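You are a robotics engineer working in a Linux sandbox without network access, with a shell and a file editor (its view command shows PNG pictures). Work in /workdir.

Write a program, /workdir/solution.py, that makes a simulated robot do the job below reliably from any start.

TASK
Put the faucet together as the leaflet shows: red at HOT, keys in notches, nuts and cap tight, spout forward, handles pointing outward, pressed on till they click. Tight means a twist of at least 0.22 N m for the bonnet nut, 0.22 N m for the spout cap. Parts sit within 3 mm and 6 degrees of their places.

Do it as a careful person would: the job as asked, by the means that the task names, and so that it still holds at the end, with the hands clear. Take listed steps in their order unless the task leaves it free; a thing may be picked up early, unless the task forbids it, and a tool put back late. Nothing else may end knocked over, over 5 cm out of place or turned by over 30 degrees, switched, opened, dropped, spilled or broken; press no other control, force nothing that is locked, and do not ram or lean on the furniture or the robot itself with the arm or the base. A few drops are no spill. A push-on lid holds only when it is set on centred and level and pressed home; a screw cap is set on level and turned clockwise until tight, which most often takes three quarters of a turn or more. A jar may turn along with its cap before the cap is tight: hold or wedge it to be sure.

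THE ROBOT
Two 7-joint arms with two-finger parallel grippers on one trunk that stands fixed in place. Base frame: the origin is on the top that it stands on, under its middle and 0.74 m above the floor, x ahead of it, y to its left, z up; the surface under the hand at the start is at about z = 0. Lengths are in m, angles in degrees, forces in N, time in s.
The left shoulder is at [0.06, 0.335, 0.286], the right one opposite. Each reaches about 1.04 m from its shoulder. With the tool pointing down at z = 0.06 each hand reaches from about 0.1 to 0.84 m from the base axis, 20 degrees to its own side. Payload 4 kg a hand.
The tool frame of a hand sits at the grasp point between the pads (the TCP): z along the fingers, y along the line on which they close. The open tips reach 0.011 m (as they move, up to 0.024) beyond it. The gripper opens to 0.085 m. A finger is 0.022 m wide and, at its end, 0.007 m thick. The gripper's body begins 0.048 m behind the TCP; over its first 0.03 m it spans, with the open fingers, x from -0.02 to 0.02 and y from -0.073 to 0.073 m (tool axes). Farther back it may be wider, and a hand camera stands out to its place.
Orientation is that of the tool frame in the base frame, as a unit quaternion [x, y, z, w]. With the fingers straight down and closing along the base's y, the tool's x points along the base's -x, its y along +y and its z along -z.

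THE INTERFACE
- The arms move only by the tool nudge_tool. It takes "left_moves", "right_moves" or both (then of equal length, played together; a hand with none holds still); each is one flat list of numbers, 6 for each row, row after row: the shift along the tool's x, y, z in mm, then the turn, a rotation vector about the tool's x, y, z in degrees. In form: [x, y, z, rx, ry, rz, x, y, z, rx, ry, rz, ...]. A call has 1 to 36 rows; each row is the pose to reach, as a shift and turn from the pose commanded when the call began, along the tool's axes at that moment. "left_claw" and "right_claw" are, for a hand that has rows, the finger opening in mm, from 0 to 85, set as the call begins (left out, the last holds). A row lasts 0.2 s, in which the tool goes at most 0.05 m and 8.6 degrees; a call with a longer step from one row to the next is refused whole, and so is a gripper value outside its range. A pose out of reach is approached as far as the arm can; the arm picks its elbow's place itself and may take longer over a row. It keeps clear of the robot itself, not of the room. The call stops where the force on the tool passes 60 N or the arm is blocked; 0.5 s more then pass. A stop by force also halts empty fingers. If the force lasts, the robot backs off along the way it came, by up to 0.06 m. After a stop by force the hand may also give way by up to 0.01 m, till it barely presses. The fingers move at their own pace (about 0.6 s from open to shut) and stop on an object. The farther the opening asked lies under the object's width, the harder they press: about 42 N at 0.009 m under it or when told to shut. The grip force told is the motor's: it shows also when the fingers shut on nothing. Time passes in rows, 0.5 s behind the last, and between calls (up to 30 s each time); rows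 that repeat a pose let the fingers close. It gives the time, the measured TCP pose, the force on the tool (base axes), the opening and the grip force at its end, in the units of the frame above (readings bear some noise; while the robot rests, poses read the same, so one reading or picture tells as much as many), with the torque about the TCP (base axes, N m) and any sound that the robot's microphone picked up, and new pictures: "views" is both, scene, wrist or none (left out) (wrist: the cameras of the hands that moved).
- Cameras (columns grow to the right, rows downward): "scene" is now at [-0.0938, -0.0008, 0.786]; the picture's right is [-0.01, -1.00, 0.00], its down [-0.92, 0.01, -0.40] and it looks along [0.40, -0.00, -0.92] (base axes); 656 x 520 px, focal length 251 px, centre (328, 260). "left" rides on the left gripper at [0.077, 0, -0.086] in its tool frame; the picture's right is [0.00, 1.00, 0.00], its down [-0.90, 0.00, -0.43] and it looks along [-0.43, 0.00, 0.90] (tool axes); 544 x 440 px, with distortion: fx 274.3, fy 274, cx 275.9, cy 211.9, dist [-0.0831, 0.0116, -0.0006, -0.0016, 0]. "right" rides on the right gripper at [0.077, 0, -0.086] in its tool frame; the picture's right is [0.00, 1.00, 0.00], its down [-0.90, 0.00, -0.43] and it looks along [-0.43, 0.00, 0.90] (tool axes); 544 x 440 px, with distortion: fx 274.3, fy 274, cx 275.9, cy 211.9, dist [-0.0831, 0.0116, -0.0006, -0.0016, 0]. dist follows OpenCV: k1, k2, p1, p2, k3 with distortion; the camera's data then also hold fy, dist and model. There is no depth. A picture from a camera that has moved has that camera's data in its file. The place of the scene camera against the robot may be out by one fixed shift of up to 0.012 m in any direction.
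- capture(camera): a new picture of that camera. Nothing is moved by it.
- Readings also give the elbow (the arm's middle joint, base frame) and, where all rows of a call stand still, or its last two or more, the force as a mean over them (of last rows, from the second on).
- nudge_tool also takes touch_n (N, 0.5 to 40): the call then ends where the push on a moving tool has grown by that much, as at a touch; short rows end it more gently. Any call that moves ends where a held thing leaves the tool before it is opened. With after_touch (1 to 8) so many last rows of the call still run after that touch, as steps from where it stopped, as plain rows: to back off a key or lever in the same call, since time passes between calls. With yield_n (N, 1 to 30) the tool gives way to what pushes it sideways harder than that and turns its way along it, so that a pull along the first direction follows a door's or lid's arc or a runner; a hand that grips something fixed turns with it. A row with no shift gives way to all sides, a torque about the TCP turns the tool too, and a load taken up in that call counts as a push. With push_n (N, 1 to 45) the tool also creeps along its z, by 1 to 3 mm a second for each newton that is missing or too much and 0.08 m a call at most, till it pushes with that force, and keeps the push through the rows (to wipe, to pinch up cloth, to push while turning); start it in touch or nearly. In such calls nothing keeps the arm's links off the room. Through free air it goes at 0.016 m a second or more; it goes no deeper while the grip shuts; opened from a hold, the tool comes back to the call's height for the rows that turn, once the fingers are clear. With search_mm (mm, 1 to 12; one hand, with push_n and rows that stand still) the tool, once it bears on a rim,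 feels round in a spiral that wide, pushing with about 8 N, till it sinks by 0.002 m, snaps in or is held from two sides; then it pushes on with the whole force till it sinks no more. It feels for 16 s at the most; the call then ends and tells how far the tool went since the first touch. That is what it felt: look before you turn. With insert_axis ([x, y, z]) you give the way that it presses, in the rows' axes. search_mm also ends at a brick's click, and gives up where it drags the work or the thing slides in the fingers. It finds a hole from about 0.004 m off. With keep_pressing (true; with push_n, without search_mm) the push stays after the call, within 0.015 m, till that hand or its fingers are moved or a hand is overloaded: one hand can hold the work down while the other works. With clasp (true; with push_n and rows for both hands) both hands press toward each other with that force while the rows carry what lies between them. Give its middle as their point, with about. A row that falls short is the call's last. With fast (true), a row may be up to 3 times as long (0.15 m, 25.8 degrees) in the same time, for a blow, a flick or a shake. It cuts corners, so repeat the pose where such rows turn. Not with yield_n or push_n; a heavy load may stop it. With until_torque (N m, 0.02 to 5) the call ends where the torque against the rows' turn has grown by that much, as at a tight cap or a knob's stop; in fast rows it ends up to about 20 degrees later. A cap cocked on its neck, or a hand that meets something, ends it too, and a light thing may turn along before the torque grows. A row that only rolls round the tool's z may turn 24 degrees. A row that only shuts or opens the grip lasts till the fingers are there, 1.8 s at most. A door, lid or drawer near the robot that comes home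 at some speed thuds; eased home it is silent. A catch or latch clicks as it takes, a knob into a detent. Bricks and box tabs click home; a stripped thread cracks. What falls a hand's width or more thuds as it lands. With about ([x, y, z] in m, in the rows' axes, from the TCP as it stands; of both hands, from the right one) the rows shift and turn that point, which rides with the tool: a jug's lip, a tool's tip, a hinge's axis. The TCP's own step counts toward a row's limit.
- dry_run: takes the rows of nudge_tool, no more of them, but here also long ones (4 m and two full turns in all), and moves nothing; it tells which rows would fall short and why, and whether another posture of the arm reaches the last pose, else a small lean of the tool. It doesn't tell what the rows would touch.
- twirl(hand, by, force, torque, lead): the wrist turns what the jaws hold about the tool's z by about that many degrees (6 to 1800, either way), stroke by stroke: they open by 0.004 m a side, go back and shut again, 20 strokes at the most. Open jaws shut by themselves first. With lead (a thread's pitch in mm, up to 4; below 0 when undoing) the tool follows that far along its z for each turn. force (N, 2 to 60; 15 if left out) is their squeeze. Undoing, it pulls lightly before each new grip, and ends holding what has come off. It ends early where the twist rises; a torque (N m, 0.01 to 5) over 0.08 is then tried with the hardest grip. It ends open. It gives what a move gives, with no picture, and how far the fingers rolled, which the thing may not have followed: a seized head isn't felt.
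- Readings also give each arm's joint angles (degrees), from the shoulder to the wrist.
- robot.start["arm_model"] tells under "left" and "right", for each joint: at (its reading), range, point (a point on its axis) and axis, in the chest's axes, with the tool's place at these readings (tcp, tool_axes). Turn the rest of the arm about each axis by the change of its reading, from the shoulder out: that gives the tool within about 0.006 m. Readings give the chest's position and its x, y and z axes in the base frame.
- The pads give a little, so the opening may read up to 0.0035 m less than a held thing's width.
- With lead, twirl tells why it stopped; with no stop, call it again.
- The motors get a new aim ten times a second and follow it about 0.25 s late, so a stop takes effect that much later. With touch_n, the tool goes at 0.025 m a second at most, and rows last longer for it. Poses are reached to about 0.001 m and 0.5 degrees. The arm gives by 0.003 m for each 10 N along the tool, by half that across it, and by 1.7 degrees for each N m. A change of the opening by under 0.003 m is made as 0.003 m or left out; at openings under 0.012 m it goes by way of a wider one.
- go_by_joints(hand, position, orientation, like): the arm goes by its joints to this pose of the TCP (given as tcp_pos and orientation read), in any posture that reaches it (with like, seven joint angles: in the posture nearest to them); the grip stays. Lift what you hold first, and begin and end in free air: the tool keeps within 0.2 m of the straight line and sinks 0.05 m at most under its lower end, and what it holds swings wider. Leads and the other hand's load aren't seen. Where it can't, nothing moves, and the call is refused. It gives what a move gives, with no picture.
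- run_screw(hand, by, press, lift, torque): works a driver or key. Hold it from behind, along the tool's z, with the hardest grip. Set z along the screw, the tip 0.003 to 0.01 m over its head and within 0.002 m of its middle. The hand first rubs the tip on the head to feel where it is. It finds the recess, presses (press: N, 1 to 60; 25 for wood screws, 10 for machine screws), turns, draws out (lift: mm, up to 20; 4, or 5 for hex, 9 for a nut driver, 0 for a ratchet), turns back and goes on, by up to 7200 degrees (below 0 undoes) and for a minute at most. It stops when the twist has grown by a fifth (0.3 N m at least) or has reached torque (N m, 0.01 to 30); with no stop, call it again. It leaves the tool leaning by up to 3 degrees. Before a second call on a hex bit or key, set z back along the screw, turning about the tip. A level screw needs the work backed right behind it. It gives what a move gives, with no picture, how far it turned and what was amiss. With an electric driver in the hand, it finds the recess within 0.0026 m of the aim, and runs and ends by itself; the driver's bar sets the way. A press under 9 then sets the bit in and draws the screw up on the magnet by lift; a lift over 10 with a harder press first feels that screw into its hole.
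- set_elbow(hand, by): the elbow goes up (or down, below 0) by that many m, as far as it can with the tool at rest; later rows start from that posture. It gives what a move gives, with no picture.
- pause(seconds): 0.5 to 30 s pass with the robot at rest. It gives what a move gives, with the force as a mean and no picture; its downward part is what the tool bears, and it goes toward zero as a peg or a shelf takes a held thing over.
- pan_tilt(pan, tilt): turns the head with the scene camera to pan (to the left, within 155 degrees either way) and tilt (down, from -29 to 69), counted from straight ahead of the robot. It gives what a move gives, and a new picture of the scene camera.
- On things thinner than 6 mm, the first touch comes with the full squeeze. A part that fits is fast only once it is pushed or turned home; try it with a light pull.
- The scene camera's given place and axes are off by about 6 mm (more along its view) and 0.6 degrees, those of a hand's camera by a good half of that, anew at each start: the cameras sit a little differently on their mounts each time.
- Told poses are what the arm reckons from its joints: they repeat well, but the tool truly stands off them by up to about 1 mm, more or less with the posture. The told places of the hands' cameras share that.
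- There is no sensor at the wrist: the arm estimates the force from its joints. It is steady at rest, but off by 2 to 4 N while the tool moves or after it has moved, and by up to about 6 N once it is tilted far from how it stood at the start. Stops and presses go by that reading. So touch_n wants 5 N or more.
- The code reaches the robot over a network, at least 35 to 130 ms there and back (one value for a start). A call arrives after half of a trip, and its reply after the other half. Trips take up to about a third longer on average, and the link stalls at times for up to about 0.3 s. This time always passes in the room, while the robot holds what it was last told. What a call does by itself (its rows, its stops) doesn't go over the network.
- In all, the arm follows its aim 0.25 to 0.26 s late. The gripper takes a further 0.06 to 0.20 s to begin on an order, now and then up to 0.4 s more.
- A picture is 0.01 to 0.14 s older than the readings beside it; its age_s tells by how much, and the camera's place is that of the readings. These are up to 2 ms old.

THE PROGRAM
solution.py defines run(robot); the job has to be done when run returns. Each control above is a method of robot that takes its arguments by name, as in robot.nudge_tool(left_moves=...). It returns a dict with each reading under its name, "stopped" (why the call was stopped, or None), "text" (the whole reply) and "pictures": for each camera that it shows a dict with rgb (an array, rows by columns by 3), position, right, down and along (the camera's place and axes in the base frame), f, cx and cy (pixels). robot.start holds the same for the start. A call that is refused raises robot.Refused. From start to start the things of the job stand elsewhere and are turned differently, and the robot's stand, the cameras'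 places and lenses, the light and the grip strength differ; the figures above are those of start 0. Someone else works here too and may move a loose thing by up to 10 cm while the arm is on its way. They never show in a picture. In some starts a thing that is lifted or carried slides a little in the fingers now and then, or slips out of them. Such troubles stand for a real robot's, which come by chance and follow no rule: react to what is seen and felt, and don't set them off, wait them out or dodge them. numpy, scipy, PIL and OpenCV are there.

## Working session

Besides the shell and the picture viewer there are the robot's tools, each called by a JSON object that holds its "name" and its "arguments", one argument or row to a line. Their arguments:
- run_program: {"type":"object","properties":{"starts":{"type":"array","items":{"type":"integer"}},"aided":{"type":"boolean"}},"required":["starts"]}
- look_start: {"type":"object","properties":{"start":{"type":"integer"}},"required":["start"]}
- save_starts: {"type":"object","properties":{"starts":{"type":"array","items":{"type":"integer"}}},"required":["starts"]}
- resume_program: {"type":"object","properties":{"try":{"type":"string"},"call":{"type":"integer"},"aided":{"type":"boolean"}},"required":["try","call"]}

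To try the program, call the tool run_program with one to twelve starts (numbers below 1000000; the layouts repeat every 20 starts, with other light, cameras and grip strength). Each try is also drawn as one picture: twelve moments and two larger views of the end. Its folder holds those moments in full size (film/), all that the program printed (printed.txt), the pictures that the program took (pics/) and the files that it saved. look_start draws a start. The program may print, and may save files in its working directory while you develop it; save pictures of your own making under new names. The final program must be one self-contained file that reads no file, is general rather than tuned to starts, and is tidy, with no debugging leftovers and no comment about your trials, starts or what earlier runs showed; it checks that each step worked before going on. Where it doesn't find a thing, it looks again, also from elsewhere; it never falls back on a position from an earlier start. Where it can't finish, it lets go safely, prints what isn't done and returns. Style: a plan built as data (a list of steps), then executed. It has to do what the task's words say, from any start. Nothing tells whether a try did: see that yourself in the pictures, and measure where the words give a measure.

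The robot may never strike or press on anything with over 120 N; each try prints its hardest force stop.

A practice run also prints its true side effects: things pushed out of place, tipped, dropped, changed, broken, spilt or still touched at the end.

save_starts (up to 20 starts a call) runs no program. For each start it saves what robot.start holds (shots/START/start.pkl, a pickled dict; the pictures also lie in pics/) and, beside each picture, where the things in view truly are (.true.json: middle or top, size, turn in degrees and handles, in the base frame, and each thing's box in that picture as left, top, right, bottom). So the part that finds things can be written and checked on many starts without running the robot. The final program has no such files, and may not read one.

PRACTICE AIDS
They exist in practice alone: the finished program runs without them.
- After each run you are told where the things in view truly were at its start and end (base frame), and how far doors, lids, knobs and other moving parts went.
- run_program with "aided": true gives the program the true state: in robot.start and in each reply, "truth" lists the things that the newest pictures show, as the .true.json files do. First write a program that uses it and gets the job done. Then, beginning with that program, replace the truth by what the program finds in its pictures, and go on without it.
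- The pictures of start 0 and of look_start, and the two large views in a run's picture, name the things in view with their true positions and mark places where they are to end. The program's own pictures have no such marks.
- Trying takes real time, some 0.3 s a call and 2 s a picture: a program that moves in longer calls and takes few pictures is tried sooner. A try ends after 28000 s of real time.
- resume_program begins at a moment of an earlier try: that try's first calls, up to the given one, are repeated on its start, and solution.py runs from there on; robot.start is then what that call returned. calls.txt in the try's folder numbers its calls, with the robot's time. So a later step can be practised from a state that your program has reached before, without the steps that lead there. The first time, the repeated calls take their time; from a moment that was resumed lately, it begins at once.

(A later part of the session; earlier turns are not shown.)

View /workdir/runs/020_start206/film.png

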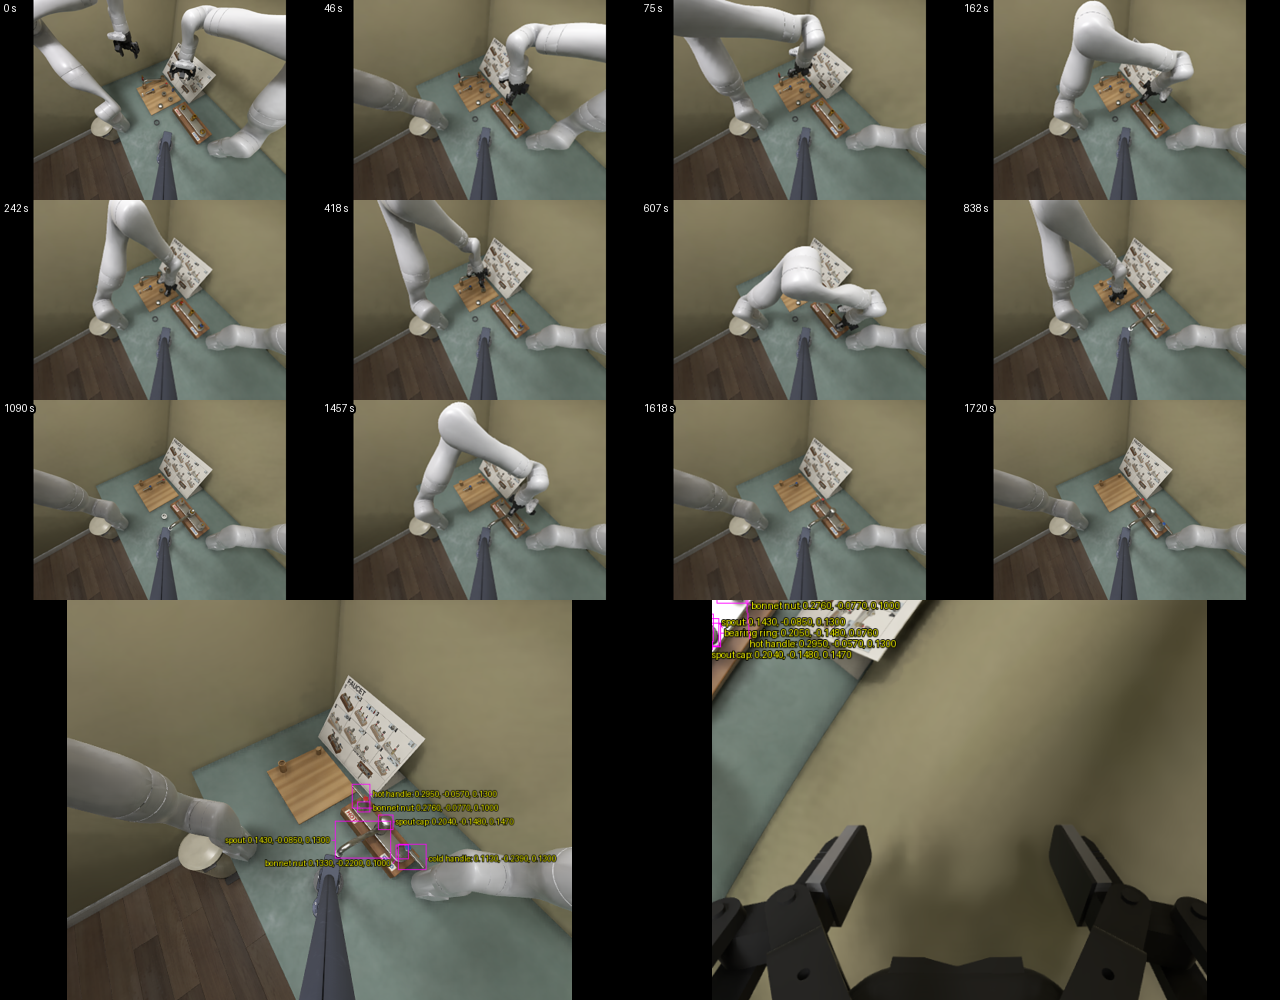

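```bash
cd /workdir && ls && wc -l src/*.py solution.py && cat dev/build.py
```

```text
dev
pics
runs
shots
solution.py
src
start0
   108 src/a_head.py
   199 src/b_shapes.py
   140 src/c_models.py
   158 src/d_view.py
   264 src/e_match.py
   118 src/f_arm.py
   213 src/g_rig.py
   457 src/h_bench.py
   188 src/i_plan.py
   164 src/j_hands.py
   170 src/k_job.py
  2256 solution.py
  4435 total
import sys,glob
s=''.join(open(f).read() for f in sorted(glob.glob('/workdir/src/*.py')))
for f in sys.argv[1:]: s+='\n\n'+open(f).read()
open('/workdir/solution.py','w').write(s.rstrip()+'\n'); compile(s,'solution.py','exec'); print(len(s.split('\n')),'lines')
```

```bash
cd /workdir && cat src/h_*.py
```

```text
# ---------------------------------------------------------------- finding things

WORK_AREA = ((-0.1, -0.6), (0.8, 0.75))
SURE = 0.48  # the confidence that counts as found; a little less after each search in vain
SEEN = 0.35  # the confidence that confirms a thing where it is expected
CLOSE_ENOUGH = 1.7 * MM  # the pixel size at which a part can be told from the others


class Bench:
    """The things on the table, and the looking that keeps their poses up to date."""

    def __init__(self, robot, parts):
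        self.parts, self.body, self.board, self.leaflet, self.easel = parts, body(), board(), leaflet(), easel()
        self.room = Room([robot_stand(), self.body, self.board, self.leaflet, *parts, self.easel])
        self.room.things[0].pose = np.eye(4)
        self.rig = Rig(robot, self.room)
        self.views = [self.rig.view(robot.start['pictures']['scene'])]
        self.table, self.pan, self.body_poses = None, None, {}
        self.mistakes, self.dismissed, self.rummaged, self.overviews = [], [], [], []
        self.changes = self.find_changes()
        self.sure = dict.fromkeys(parts, SURE)

    def placed(self, *but):
        return [thing for thing in self.room.things if thing.pose is not None and thing not in but]

    def screens(self, thing):
        """The things that may hide it."""
        return self.placed(thing, self.board)

    def missing(self):
        return [part for part in self.parts if part.pose is None and all(arm.load is not part for arm in self.rig.arms)]

    def ground(self, points):
        """The height of what a loose part would lie on at each of the points."""
        heights = np.zeros(len(points))
        for thing, index in ((self.board, 0), (self.body, 0), (self.body, 1)):
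            if thing.pose is not None:
                block = thing.shapes[index]
                heights[block.covers(carry_back(thing.pose, points))] = (block.centre + block.half)[2]
        return heights

    def on_table(self, points, margin=0.0):
        return self.table.shapes[0].covers(carry_back(self.table.pose, points), margin)

    def survey(self):
        """Finds the faucet, the room round it and the parts."""
        for pan in (0, 35, -35, 70, -70):
            if self.find_large(self.body, 0.5, self.views):
                break
            self.views = [self.rig.turn_head(pan)]
        else:
            raise Setback('the faucet body is nowhere in sight')
        self.find_furniture(self.views[0])
        for arm in sorted(self.rig.arms, key=lambda arm: -arm.tool[2, 3]):
            self.rig.park(arm)
        self.look_from_head()
        for arm in self.rig.arms[::-1]:
            self.find_furniture(self.views[0])
            self.measure_body(arm)
        self.find_furniture(self.views[0])
        centre = (self.body if self.board.pose is None else self.board).centre
        self.views += self.look(centre, (0.36, 0.36), 40)
        self.find_large(self.board, 0.3, self.views[:1] + self.views[-2:], yaw_of(self.body.pose))
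        self.measure_furniture(self.board)
        self.measure_furniture(self.leaflet)
        self.find_parts(centre)

    def measure_furniture(self, thing):
        """Finds the exact pose of the board or the leaflet, in all views."""
        if thing.pose is not None:
            pose = polish(thing, thing.pose, self.views, slack((8, 8, 0), (0, 0, 1)), [self.body])
            thing.pose = fit(thing, pose, self.views, slack((6, 6, 0), (0, 0, 2)), [self.body], (6, 4, 2))
        if self.leaflet.pose is not None:
            self.easel.pose = self.leaflet.pose @ invert(self.leaflet.rests[0])

    def measure_body(self, arm):
        """Finds the body's exact pose as one arm reckons it; calibrates that arm's camera and the head's on it."""
        views = self.rig.look_round(arm, carry(self.body.pose, 0.07 * Z), (0.28, 0.24, 0.28, 0.24), 60)
        if len(views) < 3:
            raise Setback(f'the {arm.name} hand cannot look at the faucet body')
        former, fingers = self.body.pose, open_fingers()
        aim_by_fingers(fingers, views)
        self.body.pose = polish(self.body, former, views, slack((10, 10, 0), (0, 0, 1)), blurs=(2, 2, 1))
        calibrate(self.body, views, slack((12, 12, 1), (0.1, 0.1, 1.5)), fingers)
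        self.carry_fitted(former)
        if confidence(self.body, self.body.pose, views, [part for part in self.parts if part.fitted]) < 0.45:
            raise Setback('the faucet body is not where it seemed to be')
        self.body_poses[arm] = self.body.pose
        self.views += views
        calibrate(self.body, self.views[:1], slack((0.5, 0.5, 0.5)))

    def carry_fitted(self, former):
        """Lets the fitted parts follow the body from its former pose."""
        for part in self.parts:
            if part.fitted:
                part.pose = self.body.pose @ invert(former) @ part.pose

    def has_moved(self, thing):
        """Whether the body or the board shows clearly better at another pose, which it then takes."""
        former = thing.pose
        if former is not None:
            least = max(SEEN, agreement(thing, former, self.views)[0][0] + 0.2)
            self.find_large(thing, least, self.views, yaw_of(former))
        return thing.pose is not former

    def look_from_head(self):
        """Starts the views anew with one of the whole work, always from the same side."""
        if self.pan is None:
            middle = carry(self.body.pose, np.array([-0.1, 0.22, 0]))
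            self.pan = np.degrees(np.arctan2(middle[1], middle[0] + 0.09))
        self.views = [self.rig.turn_head(self.pan)]

    def find_large(self, thing, least, views, yaw=None):
        """Looks for the body, the board or the leaflet, turned roughly by yaw; it keeps its pose if none is better."""
        def worth(pose):
            return agreement(thing, pose, views)[0][0] - overspill(thing, pose, views, self.placed(thing))

        yaws = (0, 360) if yaw is None else (yaw - 35, yaw + 35)
        masks = [view.beside(self.placed(thing, *self.parts)) for view in views]
        chart = Map([thing], views, masks, ((-0.2, -0.9), (1, 0.9)), 10 * MM, lambda points: 0)
        poses = [] if thing.pose is None else [thing.pose]
        for pose in itertools.islice(chart.likely_poses(thing, thing.rests[0], yaws), 5):
            for spread in (slack((15, 15, 0), (0, 0, 4)), slack((25, 25, 0))):
                pose = fit(thing, polish(thing, pose, views, spread), views, slack((10, 10, 0), (0, 0, 3)))
                poses.append(pose)
        if poses:
            pose = max(poses, key=worth)
            for side in turn(Z, yaw_of(pose)).T[:2, :3]:
                pose = max((frame(step * MM * side) @ pose for step in range(-60, 61, 6)), key=worth)
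            pose = fit(thing, pose, views, slack((10, 10, 0), (0, 0, 3)))
            if agreement(thing, pose, views)[0][0] > least and (thing.pose is None or worth(pose) > worth(thing.pose)):
                thing.pose = pose
        return thing.pose is not None

    def find_furniture(self, view):
        """The leaflet and the board, which face the user as the faucet does, and the table with its walls."""
        for thing in (self.leaflet, self.board):
            self.find_large(thing, 0.3, [view], yaw_of(self.body.pose))
        cells = grid(*[np.arange(-200, 200) * 6 * MM] * 2, [0])
        points = carry(self.body.pose, cells)
        shown = view.shows(points)
        likeness = view.likeness('table', view.project(points).reshape(400, 400, 2)) * shown.reshape(400, 400)
        table = cv2.erode(cv2.medianBlur(likeness, 5), np.ones((7, 7))).ravel() > 0.2
        if not table.any():
            raise Setback('the table is not in sight')
        low, high = np.percentile(cells[table], (0.1, 99.9), axis=0) + [[-0.022], [0.022]]
        self.table = Thing('table', [Block('table', *np.c_[low, high][:2] / MM, (-1, 0))])
        self.table.pose = self.body.pose
        walls = [(self.body.pose[:3, :3] @ normal, edge) for normal, edge in ((X, high[0]), (Y, high[1]), (-Y, -low[1]))
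                 if np.sum(shown & (cells @ normal > edge + 0.03)) > 1500]
        self.room.walls = [np.r_[normal, edge + normal @ self.body.pose[:3, 3]] for normal, edge in walls]

    def look(self, target, distances, variety=35, facing=Z):
        """Views of the target, by the hand that is best placed for it."""
        def awkwardness(arm):
            return abs(length((target - arm.shoulder)[:2]) - 0.45) + 0.12 * (arm in self.rig.parked)

        for arm in sorted(self.rig.arms, key=awkwardness):
            views = self.rig.look_round(arm, target, distances, variety, facing)
            if views:
                return views
        return []

    def find_parts(self, centre):
        """Looks until all parts are found: at doubtful spots, then where no close view has been, from a centre out."""
        cells = grid(*[np.arange(low, high, 0.04) for low, high in zip(*WORK_AREA)], [0.02])
        cells = cells[self.on_table(cells, 0.01) & (self.room.gaps(np.c_[cells + 0.03 * Z, np.zeros(len(cells))]) > 0)]
        cells, visited = cells[np.argsort(length(cells - centre))], []
        for _ in range(14):
            doubtful, odd = self.identify(), []
            if self.missing():
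                odd = self.odd_spots(centre)
                self.search_spots(odd)
            if not self.missing():
                break
            targets = [*doubtful[:1], *odd[:2], *doubtful[1:3], *cells[~self.seen_closely(cells)], *odd]
            targets = [spot for spot in targets if all(length(spot - other) > 0.05 for other in visited)]
            for target in targets[:8]:
                visited.append(target)
                views = self.look(target, (0.21, 0.21) if any(target is spot for spot in doubtful) else (0.27,), 50)
                self.views += views
                if views:
                    break
        for part in self.missing():
            self.sure[part] = max(SEEN, self.sure[part] - 0.04)
        self.overviews[1:] = self.overviews[1:][-2:]
        self.overviews.append((self.views[0], {thing: thing.pose for thing in self.room.things}))
        del self.views[1:], self.dismissed[:], self.rummaged[:]

    def charts(self, *pitches):
        """Maps of what the views show on the table, apart from the known things."""
        masks = [view.beside(self.placed(self.board)) * (1 - view.beside([self.table])) for view in self.views]
        return [Map(self.missing(), self.views, masks, WORK_AREA, pitch * MM, self.ground) for pitch in pitches]

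    def odd_spots(self, centre):
        """Where a missing part may lie in some odd way, the likeliest first: where something unknown shows,
        and at the sockets."""
        spots, shares = self.charts(3.5)[0].blobs()
        sockets = carry(self.body.pose, grid([0], [-SEAT_Y * MM, 0, SEAT_Y * MM], [0.11]))
        spots, shares = np.vstack([spots, sockets]), np.r_[shares, np.full(len(sockets), 0.2)]
        spots = spots[np.argsort(0.5 * length((spots - centre)[:, :2]) - shares)]
        return spots[self.on_table(spots, 0.035)]

    def search_spots(self, spots):
        """Searches the first few spots of which there are new close views for the missing parts."""
        before = len(self.rummaged)
        for spot in spots:
            parts = list({part.name: part for part in self.missing()}.values())
            views = [view for view in best_views(spot, self.views) if view.pixel_size(spot) < CLOSE_ENOUGH]
            earlier = [used for other, used in self.rummaged if length(spot - other) < 0.02]
            if not parts or (len(self.rummaged) - before) * len(parts) >= 3:
                return
            if len(views) > 1 and len(earlier) < 2 and not any(views[0] in used for used in earlier):
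                self.rummaged.append((spot, views))
                score, pose, part = max(((*self.rummage(part, spot, views), part) for part in parts),
                                        key=lambda result: result[0])
                if score * self.credence(part, pose) > self.sure[part] and self.is_vacant(part, pose):
                    part.pose = pose

    def seen_closely(self, points):
        seen = np.zeros(len(points), bool)
        for view in self.views:
            shows = view.shows(points) & (view.pixel_size(points) < CLOSE_ENOUGH)
            for thing in self.placed(self.board):
                shows[shows] = ~thing.hides(carry_back(thing.pose, points[shows] + 0.02 * Z),
                                            carry_back(thing.pose, view.eye))
            seen |= shows
        return seen

    def is_vacant(self, thing, pose):
        """Whether the thing could be at the pose, on the table and not in another thing."""
        points = carry(pose, np.vstack([thinned(thing.skin[:, :3], 60), thing.middle]))
        gaps = [other.distance(carry_back(other.pose, points)) - other.berth + 2.5 * MM * (other is self.body)
                for other in self.placed(thing, self.board)]
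        return np.mean(np.min(gaps, 0) < MM) < 0.12 and self.on_table(points).all()

    def identify(self, any_rest=False):
        """Places the missing parts that the views show clearly, the clearest first; returns the doubtful spots."""
        missing, guesses, doubtful, found = self.missing(), {}, [], []
        if not missing:
            return []
        fine, coarse = self.charts(3.5, 6)
        for part in missing:
            if part.name not in guesses:
                guesses[part.name] = self.guess(part, fine if part.reach < 0.08 else coarse, any_rest)
        ranked = sorted(((*guess, part) for part in missing for guess in guesses[part.name]), key=lambda g: -g[0])
        for score, pose, part in ranked:
            if part.pose is None and score > 0.22 and self.is_vacant(part, pose):
                centre, least = carry(pose, part.middle), found[0] - 0.2 if found else 0 if any_rest else 0.6
                if score > max(least, self.sure[part]) and self.seen_closely(centre[None])[0]:
                    part.pose, found = pose, found + [score]
                else:
                    doubtful.append(centre)
        return self.identify(True) if found or not any_rest else doubtful

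    def guess(self, part, chart, any_rest):
        """Poses that the part may have, each with the confidence in it."""
        def is_open(pose):
            tried = [apart(pose, other) for name, other in self.dismissed if name == part.name]
            return all(distance > 0.01 or angle > 20 for distance, angle in tried) and self.is_vacant(part, pose)

        guesses, screens = [], self.screens(part)
        for rest in part.rests if any_rest else part.rests[:1]:
            for rough in itertools.islice(filter(is_open, chart.likely_poses(part, rest)), 3 if any_rest else 5):
                centre = carry(rough, part.middle)
                views = best_views(centre, self.views)
                spin = 0 if part.round and abs(rough[2, 2]) > 0.99 else 10
                pose = polish(part, rough, views, slack((6, 6, 0), (0, 0, spin)), screens)
                guesses.append((confidence(part, pose, views, screens), pose))
                if guesses[-1][0] < 0.25 and self.seen_closely(centre[None])[0]:
                    self.dismissed.append((part.name, rough))
        for score, pose in sorted(guesses, key=lambda guess: -guess[0])[:2 * any_rest]:
            if 0.25 < score < 0.6:
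                guesses.append(self.measure(part, pose, best_views(carry(pose, part.middle), self.views)))
        return [(score * self.credence(part, pose), pose) for score, pose in guesses]

    def credence(self, part, pose):
        """A factor for the confidence in a new find. It is less for an unusual pose, for one at which a close look has
        not shown the part, and where the head sees no change; it is more where the head sees one."""
        centre, view = carry(pose, part.middle), self.views[0]
        doubts = sum(name == part.name and length(centre - spot) < 0.01 for name, spot in self.mistakes)
        edges, spots, _ = showing(part, pose, view, self.screens(part))
        points = np.vstack([centre, spots, edges[:, :3]])
        changes = sample(self.changes, view.project(points)[None], cv2.INTER_NEAREST)
        news = np.interp(np.mean(changes[changes >= 0] > 1), (0.1, 0.5), (0.6, 1.3)) if np.sum(changes >= 0) > 40 else 1
        return news * (1 if pose[2, 2] > 0.99 else 0.92) * 0.88 ** doubts

    def at_rest(self, part, pose):
        """The nearest pose in which the part lies on the ground in one of its usual ways."""
        spins = [turn(Z, spin) for spin in (range(0, 360, 5) if part.round else [0])]
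        rest = max((rest @ spin for rest in part.rests for spin in spins), key=lambda rest: rest[2, :3] @ pose[2, :3])
        level = turn(Z, yaw_of(pose @ invert(rest))) @ rest
        level[:2, 3] += carry(pose - level, part.middle)[:2]
        lowest = carry(level, part.skin[:, :3])
        return shift(z=np.median(self.ground(lowest[lowest[:, 2] < MM]))) @ level

    def measure(self, part, pose, views):
        """The part's exact pose near a rough one, at rest unless it clearly leans, and the confidence in it."""
        screens, lean = self.screens(part), 0.3 / part.reach
        level = pose if part.fitted else self.at_rest(part, pose)
        level = polish(part, level, views, slack((4, 4, 0), (0, 0, 5)), screens, (1, 1, 0))
        for spread in () if part.round else (slack(turns=(0, 0, 50)), slack((2, 2, 0), (0, 0, 2))):
            level = polish(part, level, views, spread, screens, (1, 0), pivot=0 * Z)
        level = fit(part, level, views, slack((3, 3, 0.7), (0, 0, 4)), screens, (3, 2, 1.5),
                    level if part.fitted else self.at_rest(part, level))
        results = [(merit(part, level, views, screens), level)]
        for free in (level, pose):
            for scale in (1, 0.5):
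                free = polish(part, free, views, scale * slack((3, 3, 3), (lean, lean, 4)), screens, (1, 1, 0))
            free = fit(part, free, views, slack((3, 3, 3), (8, 8, 4)), screens, (3, 2, 1.5, 1.5))
            askew = length(free[2, :3] - level[2, :3] if not part.round else free[:3, 2] - level[:3, 2]) * part.reach
            if max(askew, abs(carry(free - level, part.middle)[2])) > 2 * MM:
                results.append((merit(part, free, views, screens) - 0.03, free))
        return max(results, key=lambda result: result[0])

    def rummage(self, part, spot, views):
        """The confidence in the part's best pose near a spot, in any attitude and on top of whatever is there."""
        screens, lean, rough = self.screens(part), min(0.5 / part.reach, 10), []
        places, tops = spot * (1, 1, 0) + grid(*[np.arange(-30, 31, 6) * MM] * 2, [0]), Relief(screens, spot)
        for attitude in part.attitudes():
            points = places[:, None] + carry(attitude, thinned(part.skin[:, :3], 80))
            ground = self.ground(points.reshape(-1, 3)).reshape(len(places), -1)
            low, high = ((floor - points[..., 2]).max(1)[:, None] * Z for floor in (ground, tops.at(points)))
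            shifts = np.vstack([places + low, (places + high)[high[:, 2] > low[:, 2] + 5 * MM]])
            scores = agreement(part, frame(shifts.mean(0)) @ attitude, views[:2], (),
                               np.c_[shifts - shifts.mean(0), 0 * shifts], 2)[0]
            pose = frame(shifts[np.argmax(scores)]) @ attitude
            rough.append((scores.max() - overspill(part, pose, views[:2], screens), pose))
        poses = [pose for _, pose in sorted(rough, key=lambda each: -each[0])]
        for count, scale, blurs in ((len(poses) // 20 + 10, 1, (2, 1)), (8, 0.6, (1, 1, 0))):
            spread = scale * slack((4, 4, 4), (lean, lean, lean))
            poses = [polish(part, pose, views, spread, screens, blurs) for pose in poses[:count]]
            poses.sort(key=lambda pose: 0.2 * self.is_vacant(part, pose) + merit(part, pose, views, screens, blurs[-1]),
                       reverse=True)
        return max((self.measure(part, pose, views) for pose in poses[:3]),
                   key=lambda result: 0.2 * self.is_vacant(part, result[1]) + result[0])

    def find_changes(self):
        """Per pixel of the head's view: how much it differs from the earlier ones; -1 where that says nothing,
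        as the robot is there or a thing is known to have come or gone."""
        view = self.views[0]
        changes = np.full(view.rgb.shape[:2], -1, np.float32)
        for earlier, poses in self.overviews:
            if apart(earlier.told, view.told)[1] < 0.05:
                moved = [thing.at(pose) for thing, former in poses.items() if not is_near(thing.pose, former)
                         for pose in (thing.pose, former) if pose is not None]
                bare = cv2.erode(np.uint8(np.minimum(view.robot_depth, earlier.robot_depth) > 2), np.ones((9, 9)))
                told = (bare & view.beside(moved) & (1 - view.beside([self.table]))) > 0
                changes[told] = np.maximum(changes, view.differs_from(earlier))[told]
        return changes

    def changed_spots(self):
        """Where the largest of the changes lie, on the table or on top of something."""
        view, spots, changed = self.views[0], [], cv2.dilate(np.uint8(self.changes > 1), np.ones((3, 3)))
        _, labels, _, middles = cv2.connectedComponentsWithStats(changed)
        strengths = np.bincount(labels.ravel(), (np.clip(self.changes - 0.5, 0, 3) * changed).ravel())
        for index in np.argsort(-strengths)[:min(4, np.sum(strengths > 12))]:
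            ray = view.pose[:3, :3] @ np.r_[(middles[index] - view.middle) / view.focal, 1]
            points = view.eye + ray * (np.arange(0.015, 0.18, 0.005)[:, None] - view.eye[2]) / ray[2]
            gaps = self.room.gaps(np.c_[points, np.zeros(len(points))])
            under = np.flatnonzero(gaps < 0)
            points, gaps = (rows[under.max(initial=-1) + 1:] for rows in (points, gaps))
            spots += [*points[:1], *points[gaps < 0.015][-1:]]
        return [spot for i, spot in enumerate(spots) if all(length(spot - other) > 0.03 for other in spots[:i])]

    def search_again(self, near):
        """Takes a new look round, beginning near a point, and finds the loose parts that are not where they were."""
        self.look_from_head()
        near, former = near * (1, 1, 0) + 0.02 * Z, self.body.pose
        self.has_moved(self.board)
        if self.has_moved(self.body):
            self.carry_fitted(former)
            self.body_poses.clear()
        for arm in self.rig.arms:
            if arm not in self.body_poses:
                self.measure_body(arm)
        self.views += self.look(near, (0.33, 0.33), 40)
        self.measure_furniture(self.board)
        for part in self.parts:
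            if part.pose is not None and (not part.fitted or part.lost_at is not None):
                views, screens = best_views(part.centre, self.views, 2), self.screens(part)
                pose = polish(part, part.pose, views, slack((2, 2, 0)), screens)
                score, amount = agreement(part, pose, views, screens)
                if score[0] < SURE if part.fitted else amount > 25 and score[0] < 0.25:
                    part.pose, part.fitted = None, False
            part.lost_at = None
        self.changes = self.find_changes()
        for spot in self.changed_spots():
            if self.missing():
                self.views += self.look(spot, (0.22, 0.22), 50)
                self.identify()
                self.search_spots([spot])
        self.find_parts(near)

    def inspect(self, part):
        """Measures the part's pose from close by; tells whether its key, if it has one, was seen."""
        distance, views = max(0.19, 0.13 + 1.4 * part.reach), []
        for variety in (35, 70):
            views += self.look(part.centre, (distance, distance), variety, part.pose[:3, 2])
            score, pose = self.measure(part, part.pose, views)
            if not part.fitted and score < (0.65 if part.round else SURE):
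                other_score, other_pose = self.rummage(part, part.centre, views[::-1])
                if other_score > score + 0.04 and self.is_vacant(part, other_pose):
                    score, pose = other_score, other_pose
            if not is_near(pose, part.pose):
                score, pose = max((score, pose), self.measure(part, pose, views), key=lambda result: result[0])
            keyed = pose if part.key is None else None if part.fitted else find_key(part, pose, views)
            if score > SURE and (keyed is not None or part.fitted):
                break
        others = [other for other in self.parts if other.name != part.name and not other.fitted]
        rival = max((confidence(other, pose, views, self.screens(part)) for other in others), default=0)
        if score < (SEEN if part.fitted else max(self.sure[part] / max(self.credence(part, pose), 1.1), rival)):
            self.mistakes.append((part.name, part.centre))
            part.pose, part.fitted = None, False
            raise Setback(f'the {part.name} is not where it was')
        part.pose = pose if keyed is None else keyed
        return keyed is not None

    def confirm(self, part, view):
        """Checks that the part is still there, and corrects its pose for the hand that took the view."""
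        screens = self.screens(part)
        pose = fit(part, part.pose, [view], slack((1.5, 1.5, 0.3), (0, 0, 1)), screens, (3, 2, 1.5))
        score, amount = agreement(part, pose, [view], screens)
        if amount > 25 and score[0] < SEEN * (1 if tilt_of(pose) < 30 else 0.6):
            raise Setback(f'the {part.name} has moved')
        part.pose = pose

    def locate_socket(self, socket, arm, view):
        """The body's pose as one arm finds it round a socket, in a view of its load over that socket."""
        screens = [arm.load.at(arm.tool @ arm.grip)] + [part for part in self.parts if part.pose is not None]
        expected = self.body_poses[arm]
        pose = polish(self.body, expected, [view], slack((2, 2, 0)), screens, (1, 1, 0))
        pose = fit(self.body, pose, [view], slack((0.7, 0.7, 0.3), (0, 0, 0.2)), screens, (3, 2, 1.5), expected,
                   socket.middle)
        score, amount = agreement(self.body, pose, [view], screens)
        if amount > 100 and score[0] < SEEN:
            raise Setback('the faucet body has moved')
        return pose

    def check_grip(self, arm, view):
        """Measures how the load sits between the fingers, where it may have sagged or slid, most likely downward.
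        The hand's shadow dulls colours."""
        part, axes, screens, views = arm.load, arm.tool[:3, :3], self.screens(arm.load), [view]
        view.colour_weight, reaches = 0.1, (3, 2, 1.5)
        taken, pads = arm.tool @ arm.first_grip, carry_back(arm.first_grip, 0.015 * Z)
        poses = [fit(part, taken, views, slack((1, 0.5, 0.4), (0.3, 0.7, 0.3), axes), screens, reaches, pivot=pads)]
        for pose in (taken, arm.tool @ arm.grip, shift(z=-7 * MM) @ taken):
            for scale in (1, 0.5):
                pose = polish(part, pose, views, scale * slack((1.5, 0, 3), (0, 6, 0), axes), screens, pivot=pads)
            poses.append(fit(part, pose, views, slack((1, 0.5, 2), (0.3, 4, 0.3), axes), screens, reaches, pivot=pads))
        slides = np.array([carry(pose - poses[0], pads) for pose in poses])
        scores = [confidence(part, pose, views, screens) for pose in poses] - length(slides * (20, 20, 5))
        pose = poses[np.argmax(scores + 0.04 * (np.arange(len(poses)) == 0))]
        keyed = part.key and find_key(part, pose, views)
        arm.grip = invert(arm.tool) @ (pose if keyed is None or apart(keyed, pose)[1] > 10 else keyed)
```

```bash
cd /workdir && cat src/k_*.py src/j_*.py
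```

```text
# ---------------------------------------------------------------- the job

ATTEMPTS = 10


class Job:
    """Carries out steps. Each action first looks at how things are, so it can be repeated after a setback."""

    def __init__(self, robot):
        parts = [spout(), handle('red'), handle('blue'), cartridge('red'), cartridge('blue'), cap(), nut(), nut(),
                 ring(), diverter()]
        self.bench = Bench(robot, parts)
        self.rig, self.hands, self.surveyed, self.done = self.bench.rig, Hands(self.bench), False, {}

    def place(self, step):
        return self.bench.body.pose @ shift(0, step.socket.middle[1], step.height * MM) @ turn(Z, step.yaw or 0)

    def part(self, step):
        """Of the parts with the step's name, the one nearest to its place."""
        named = [part for part in self.bench.parts if part.name == step.part and part.pose is not None]
        named = [part for part in named if self.done.get(part, step.socket) is step.socket]
        if not named:
            raise Setback(f'the {step.part} is not in sight')
        return min(named, key=lambda part: apart(part.pose, self.place(step))[0])

    def misturn(self, part, step):
        return 0 if step.yaw is None else wrapped(yaw_of(self.place(step)) - yaw_of(part.pose))

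    def is_in_place(self, part, step):
        offset = (part.pose - self.place(step))[:3, 3]
        return (length(offset[:2]) < 4 * MM and offset[2] < SEATED and tilt_of(part.pose) < 6
                and abs(self.misturn(part, step)) < step.leeway)

    def fit(self, step):
        """Takes the part to its place."""
        for _ in range(7):
            part = self.part(step)
            key_seen = self.bench.inspect(part)
            part.fitted = self.is_in_place(part, step)
            if part.fitted:
                return
            move = Planner(self.bench, part).next_move(shift(z=step.drop * MM) @ self.place(step), key_seen)
            if move is None:
                self.make_room(part)
                continue
            self.hands.pick_up(part, move)
            if move.final:
                self.hands.insert(move, step.socket)
                part.pose, part.fitted = shift(z=-step.drop * MM) @ move.target, True
            else:
                self.hands.set_down(move.arm, move.target, move.place)
        raise Setback(f'the {step.part} does not stay in its place')

    def make_room(self, part):
        """Takes away the loose part that is nearest to one that no hand can get at."""
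        def distance(other):
            return other.distance(carry_back(other.pose, part.centre[None]))[0]

        others = [other for other in self.bench.placed(part) if other.grasps and not other.fitted]
        if others and distance(other := min(others, key=distance)) < 0.1:
            self.bench.inspect(other)
            planner = Planner(self.bench, other)
            spots = planner.free_spots(self.bench.body.centre * (1, 1, 0))
            move = planner.move_aside([spot for spot in spots if length(spot - part.centre) > other.reach + 0.1])
            if move:
                self.hands.pick_up(other, move)
                self.hands.set_down(move.arm, move.target, move.place)
                return
        raise Setback(f'no hand can get at the {part.name}')

    def screw(self, step):
        self.hands.screw(self.part(step))

    def press(self, step):
        self.hands.press(self.part(step))

    def aim(self, step):
        """Swivels the part until it points the right way."""
        part = self.part(step)
        for _ in range(3):
            self.bench.inspect(part)
            if abs(self.misturn(part, step)) < step.leeway:
                return
            self.hands.swivel(part, self.misturn(part, step))
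        raise Setback(f'the {step.part} does not point the right way')

    def survey(self, _):
        self.bench.survey()
        self.surveyed = True

    def clear(self, _=None):
        """Frees both hands and raises them."""
        for arm in sorted(self.rig.arms, key=lambda arm: (arm.load is None, -arm.tool[2, 3])):
            if arm.load:
                self.hands.unload(arm)
            self.rig.park(arm)

    def recover(self, step):
        """Starts afresh: with free hands and a new look at where the loose parts are.
        A part that was lost right over its socket is first looked for in it."""
        if not self.surveyed:
            self.bench.views = [self.rig.snap()]
            return
        near = min(self.rig.arms, key=lambda arm: arm.tool[2, 3]).tool[:3, 3]
        self.clear()
        for part in self.bench.missing():
            if part.lost_at is not None:
                near = carry(part.lost_at, part.middle)
                if part.name == step.part and length((part.lost_at - self.place(step))[:2, 3]) < 8 * MM:
                    part.pose, part.fitted = self.place(step), True
        self.bench.search_again(near)

    def carry_out(self, step):
        self.rig.sounds = ''
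        for attempt in range(ATTEMPTS):
            try:
                if attempt:
                    self.recover(step)
                for action in step.actions:
                    action(self, step)
            except (Setback, ValueError, self.rig.robot.Refused) as setback:
                print(f'{step.words}: {setback}')
            else:
                if step.part:
                    self.done[self.part(step)] = step.socket
                return True
        return False


@dataclass
class Step:
    """One step of the leaflet. The part's foot is to be at height (mm) on the socket, its x turned by yaw from the
    body's to within leeway; it is let go drop (mm) higher."""
    words: str
    actions: tuple
    part: str = None
    socket: Thing = None
    height: float = 0
    yaw: float = None
    leeway: float = 4
    drop: float = 0


PLAN = [
    Step('find the faucet and its parts', (Job.survey,)),
    Step('red cartridge into HOT, key in the notch', (Job.fit,), 'red cartridge', HOT_SEAT, 72, -90, 12),
    Step('blue cartridge into COLD, key in the notch', (Job.fit,), 'blue cartridge', COLD_SEAT, 72, 90, 12),
    Step('bonnet nut tight at HOT', (Job.fit, Job.screw), 'bonnet nut', HOT_SEAT, 92),
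    Step('bonnet nut tight at COLD', (Job.fit, Job.screw), 'bonnet nut', COLD_SEAT, 92),
    Step('diverter into the post', (Job.fit,), 'diverter', POST, 114),
    Step('bearing ring over the post', (Job.fit,), 'bearing ring', POST, 72, drop=16),
    Step('spout over the post', (Job.fit,), 'spout', POST, 80, yaw=183, leeway=20),
    Step('spout cap tight', (Job.fit, Job.screw), 'spout cap', POST, 134),
    Step('spout forward', (Job.aim,), 'spout', POST, 80, yaw=180, leeway=3),
    Step('red handle clicked on at HOT, outward', (Job.fit, Job.press), 'red handle', HOT_STEM, 114.7, yaw=90),
    Step('blue handle clicked on at COLD, outward', (Job.fit, Job.press), 'blue handle', COLD_STEM, 114.7, yaw=-90),
    Step('hands clear', (Job.clear,)),
]


def run(robot):
    job = Job(robot)
    for index, step in enumerate(PLAN):
        if not job.carry_out(step):
            job.carry_out(PLAN[-1])
            print('Not done:', '; '.join(left.words for left in PLAN[index:-1] or [step]))
            return
    print('The faucet is put together.')


# ---------------------------------------------------------------- handling parts

TOUCH = 6  # newtons
TIGHT = 0.4  # newton metres
LEAD = 1.5  # the threads' pitch in mm
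SEATED = 4 * MM  # how much too high a seated part may seem to be
SEARCH = [0 * X] + [carry(turn(Z, first + angle), radius * MM * X)
                    for radius, first in ((1.3, 0), (2.5, 30)) for angle in (0, 180, 60, 240, 120, 300)]
KEY_SEARCH = (0, 4, -4, 8, -8, 13, -13)


class Hands:
    """Picks parts up, sets them down and works on them. Whatever goes wrong, the hand ends in free air."""

    def __init__(self, bench):
        self.bench, self.rig = bench, bench.rig

    def reach_for(self, part, arm, grasp, stance, opening=None):
        """Brings the fingers to the part, after a last look at it."""
        part.approaches.append(stance.tool)
        self.rig.set_fingers(arm, stance.opening if opening is None else opening)
        self.rig.travel(arm, stance.backed_off)
        self.bench.confirm(part, self.rig.snap(arm))
        tool = part.pose @ grasp.tool
        self.rig.slide(arm, tool @ shift(z=-0.9 * APPROACH))
        self.rig.slide(arm, tool, 4 * MM, touch_n=TOUCH + 1)
        if apart(arm.tool, tool)[0] > 7 * MM:
            self.back_off(arm)
            raise Setback(f'the {arm.name} hand met something on its way to the {part.name}')

    def back_off(self, arm, opening=None):
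        if opening is not None:
            self.rig.set_fingers(arm, opening)
        self.rig.slide(arm, arm.aim @ shift(z=-APPROACH), 10 * MM)

    def close_on(self, part, arm, grasp, stance):
        self.reach_for(part, arm, grasp, stance)
        self.rig.set_fingers(arm, 0)
        if not -3.5 * MM < arm.opening - grasp.width < 4.5 * MM:
            self.back_off(arm, stance.opening)
            raise Setback(f'the fingers missed the {part.name}')

    def pick_up(self, part, move):
        arm = move.arm
        self.close_on(part, arm, move.grasp, move.pick)
        arm.grip = arm.first_grip = invert(arm.tool) @ part.pose
        arm.load, part.pose, part.fitted, part.screwed = part, None, False, 0
        if self.rig.slide(arm, frame(move.pick.lift) @ arm.aim, 5 * MM, touch_n=15)['stopped']:
            self.let_go(arm, move.pick)
            raise Setback(f'the {part.name} did not come along')

    def let_go(self, arm, stance):
        arm.load.pose, arm.load = arm.tool @ arm.grip, None
        self.back_off(arm, stance.opening)

    def check_hold(self, arm):
        """Makes sure that the load is still between the fingers."""
        if arm.opening < 4 * MM:
            part, arm.load = arm.load, None
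            part.lost_at = arm.tool @ arm.grip
            self.back_off(arm)
            raise Setback(f'the {part.name} has slipped out of the fingers')

    def look_at_load(self, arm):
        self.check_hold(arm)
        view = self.rig.snap(arm)
        self.bench.check_grip(arm, view)
        return view

    def carry_to(self, arm, pose, stride=0.02, **options):
        """Takes the load straight to a pose."""
        self.rig.slide(arm, pose @ invert(arm.grip), stride, **options)
        self.check_hold(arm)

    def set_down(self, arm, target, stance):
        """Puts the load on the table."""
        part = arm.load
        self.rig.travel(arm, stance.lifted)
        self.look_at_load(arm)
        self.carry_to(arm, shift(z=0.02) @ target)
        self.carry_to(arm, shift(z=-1.5 * MM) @ target, 3 * MM, touch_n=TOUCH)
        self.let_go(arm, stance)
        part.pose = self.bench.at_rest(part, part.pose)
        part.stops.append(target)

    def lower(self, arm, target, entry):
        """Lowers the load onto the target pose, past a mouth that is entry higher; returns how high it is left."""
        part, levels = arm.load, [(-1.5 * MM, TOUCH)]
        if not part.round and entry > 0.02:
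            levels = [(entry - 8 * MM, TOUCH), (entry / 2 - 4 * MM, 2 * TOUCH), (-1.5 * MM, 2 * TOUCH)]
        for level, force in levels:
            self.carry_to(arm, shift(z=level) @ target, 3.5 * MM, touch_n=force)
            if not part.round:
                self.look_at_load(arm)
            height = (arm.tool @ arm.grip - target)[2, 3]
            if height > entry - SEATED:
                break
        return height

    def insert(self, move, socket):
        """Puts the load into or over a socket; where it catches, tries again a little aside or turned."""
        arm, part, place = move.arm, move.arm.load, invert(self.bench.body.pose) @ move.target
        entry, offsets, spins = socket.skin[:, 2].max() - place[2, 3], list(SEARCH), list(KEY_SEARCH)
        self.rig.travel(arm, move.place.lifted)
        while offsets and spins:
            body_pose = self.bench.locate_socket(socket, arm, self.look_at_load(arm))
            target = frame(offsets[0]) @ body_pose @ place @ turn(Z, spins[0])
            self.carry_to(arm, frame(move.place.lift - 8 * MM * Z) @ target)
            height = self.lower(arm, target, entry)
            if height < SEATED:
                self.let_go(arm, move.place)
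                return
            (spins if part.key and height < entry / 2 else offsets).pop(0)
            self.rig.slide(arm, frame(move.place.lift - height * Z) @ arm.aim, 8 * MM)
        raise Setback(f'the {part.name} does not go on')

    def unload(self, arm):
        """Frees a hand of what it may still hold."""
        self.rig.set_fingers(arm, 0)
        if arm.opening < 4 * MM:
            arm.load.lost_at, arm.load = arm.tool @ arm.grip, None
        else:
            self.set_down(arm, *Planner(self.bench, arm.load).way_down(arm))

    def screw(self, part):
        """Turns the part clockwise until it is tight. One that binds too soon is cocked, and is undone again."""
        arm, grasp, stance = Planner(self.bench, part).hold([grasp for grasp in part.grasps if grasp.final])
        self.reach_for(part, arm, grasp, stance)
        for _ in range(3):
            reply = self.rig.note(self.rig.robot.twirl(hand=arm.name, by=1200, torque=TIGHT, lead=LEAD))
            part.screwed += reply['fingers rolled']
            if reply['stopped']:
                break
        binds = 'torque' in (reply['stopped'] or '')
        if binds and part.screwed < 360:
            self.rig.note(self.rig.robot.twirl(hand=arm.name, by=-part.screwed - 90, lead=-LEAD))
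            self.rig.set_fingers(arm, stance.opening)
            part.screwed = 0
        self.back_off(arm)
        if not (binds and part.screwed):
            raise Setback(f'the {part.name} does not get tight')

    def press(self, part):
        """Presses on the part's top with shut fingers until it clicks."""
        grasps = [Grasp(shift(z=part.skin[:, 2].max()), spin, 0, bite=-1.5) for spin in range(0, 360, 30)]
        arm, grasp, stance = Planner(self.bench, part).hold(grasps)
        self.reach_for(part, arm, grasp, stance, opening=0)
        for force in (20, 30, 40):
            if 'snap' not in self.rig.sounds:
                self.rig.nudge(arm, [arm.aim] * 10, push_n=force)
        self.back_off(arm)
        if 'snap' not in self.rig.sounds:
            raise Setback(f'the {part.name} does not click')

    def swivel(self, part, angle):
        """Turns a fitted part about its axis."""
        arm, grasp, stance = Planner(self.bench, part).hold([grasp for grasp in part.grasps if grasp.final])
        self.close_on(part, arm, grasp, stance)
        grip, shares = invert(part.pose) @ arm.aim, np.linspace(0, 1, 3 + int(abs(angle) / 6))[1:]
        self.rig.nudge(arm, [part.pose @ turn(Z, share * angle) @ grip for share in shares], touch_n=20)
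        part.pose = arm.tool @ invert(grip)
        self.back_off(arm, stance.opening)
```

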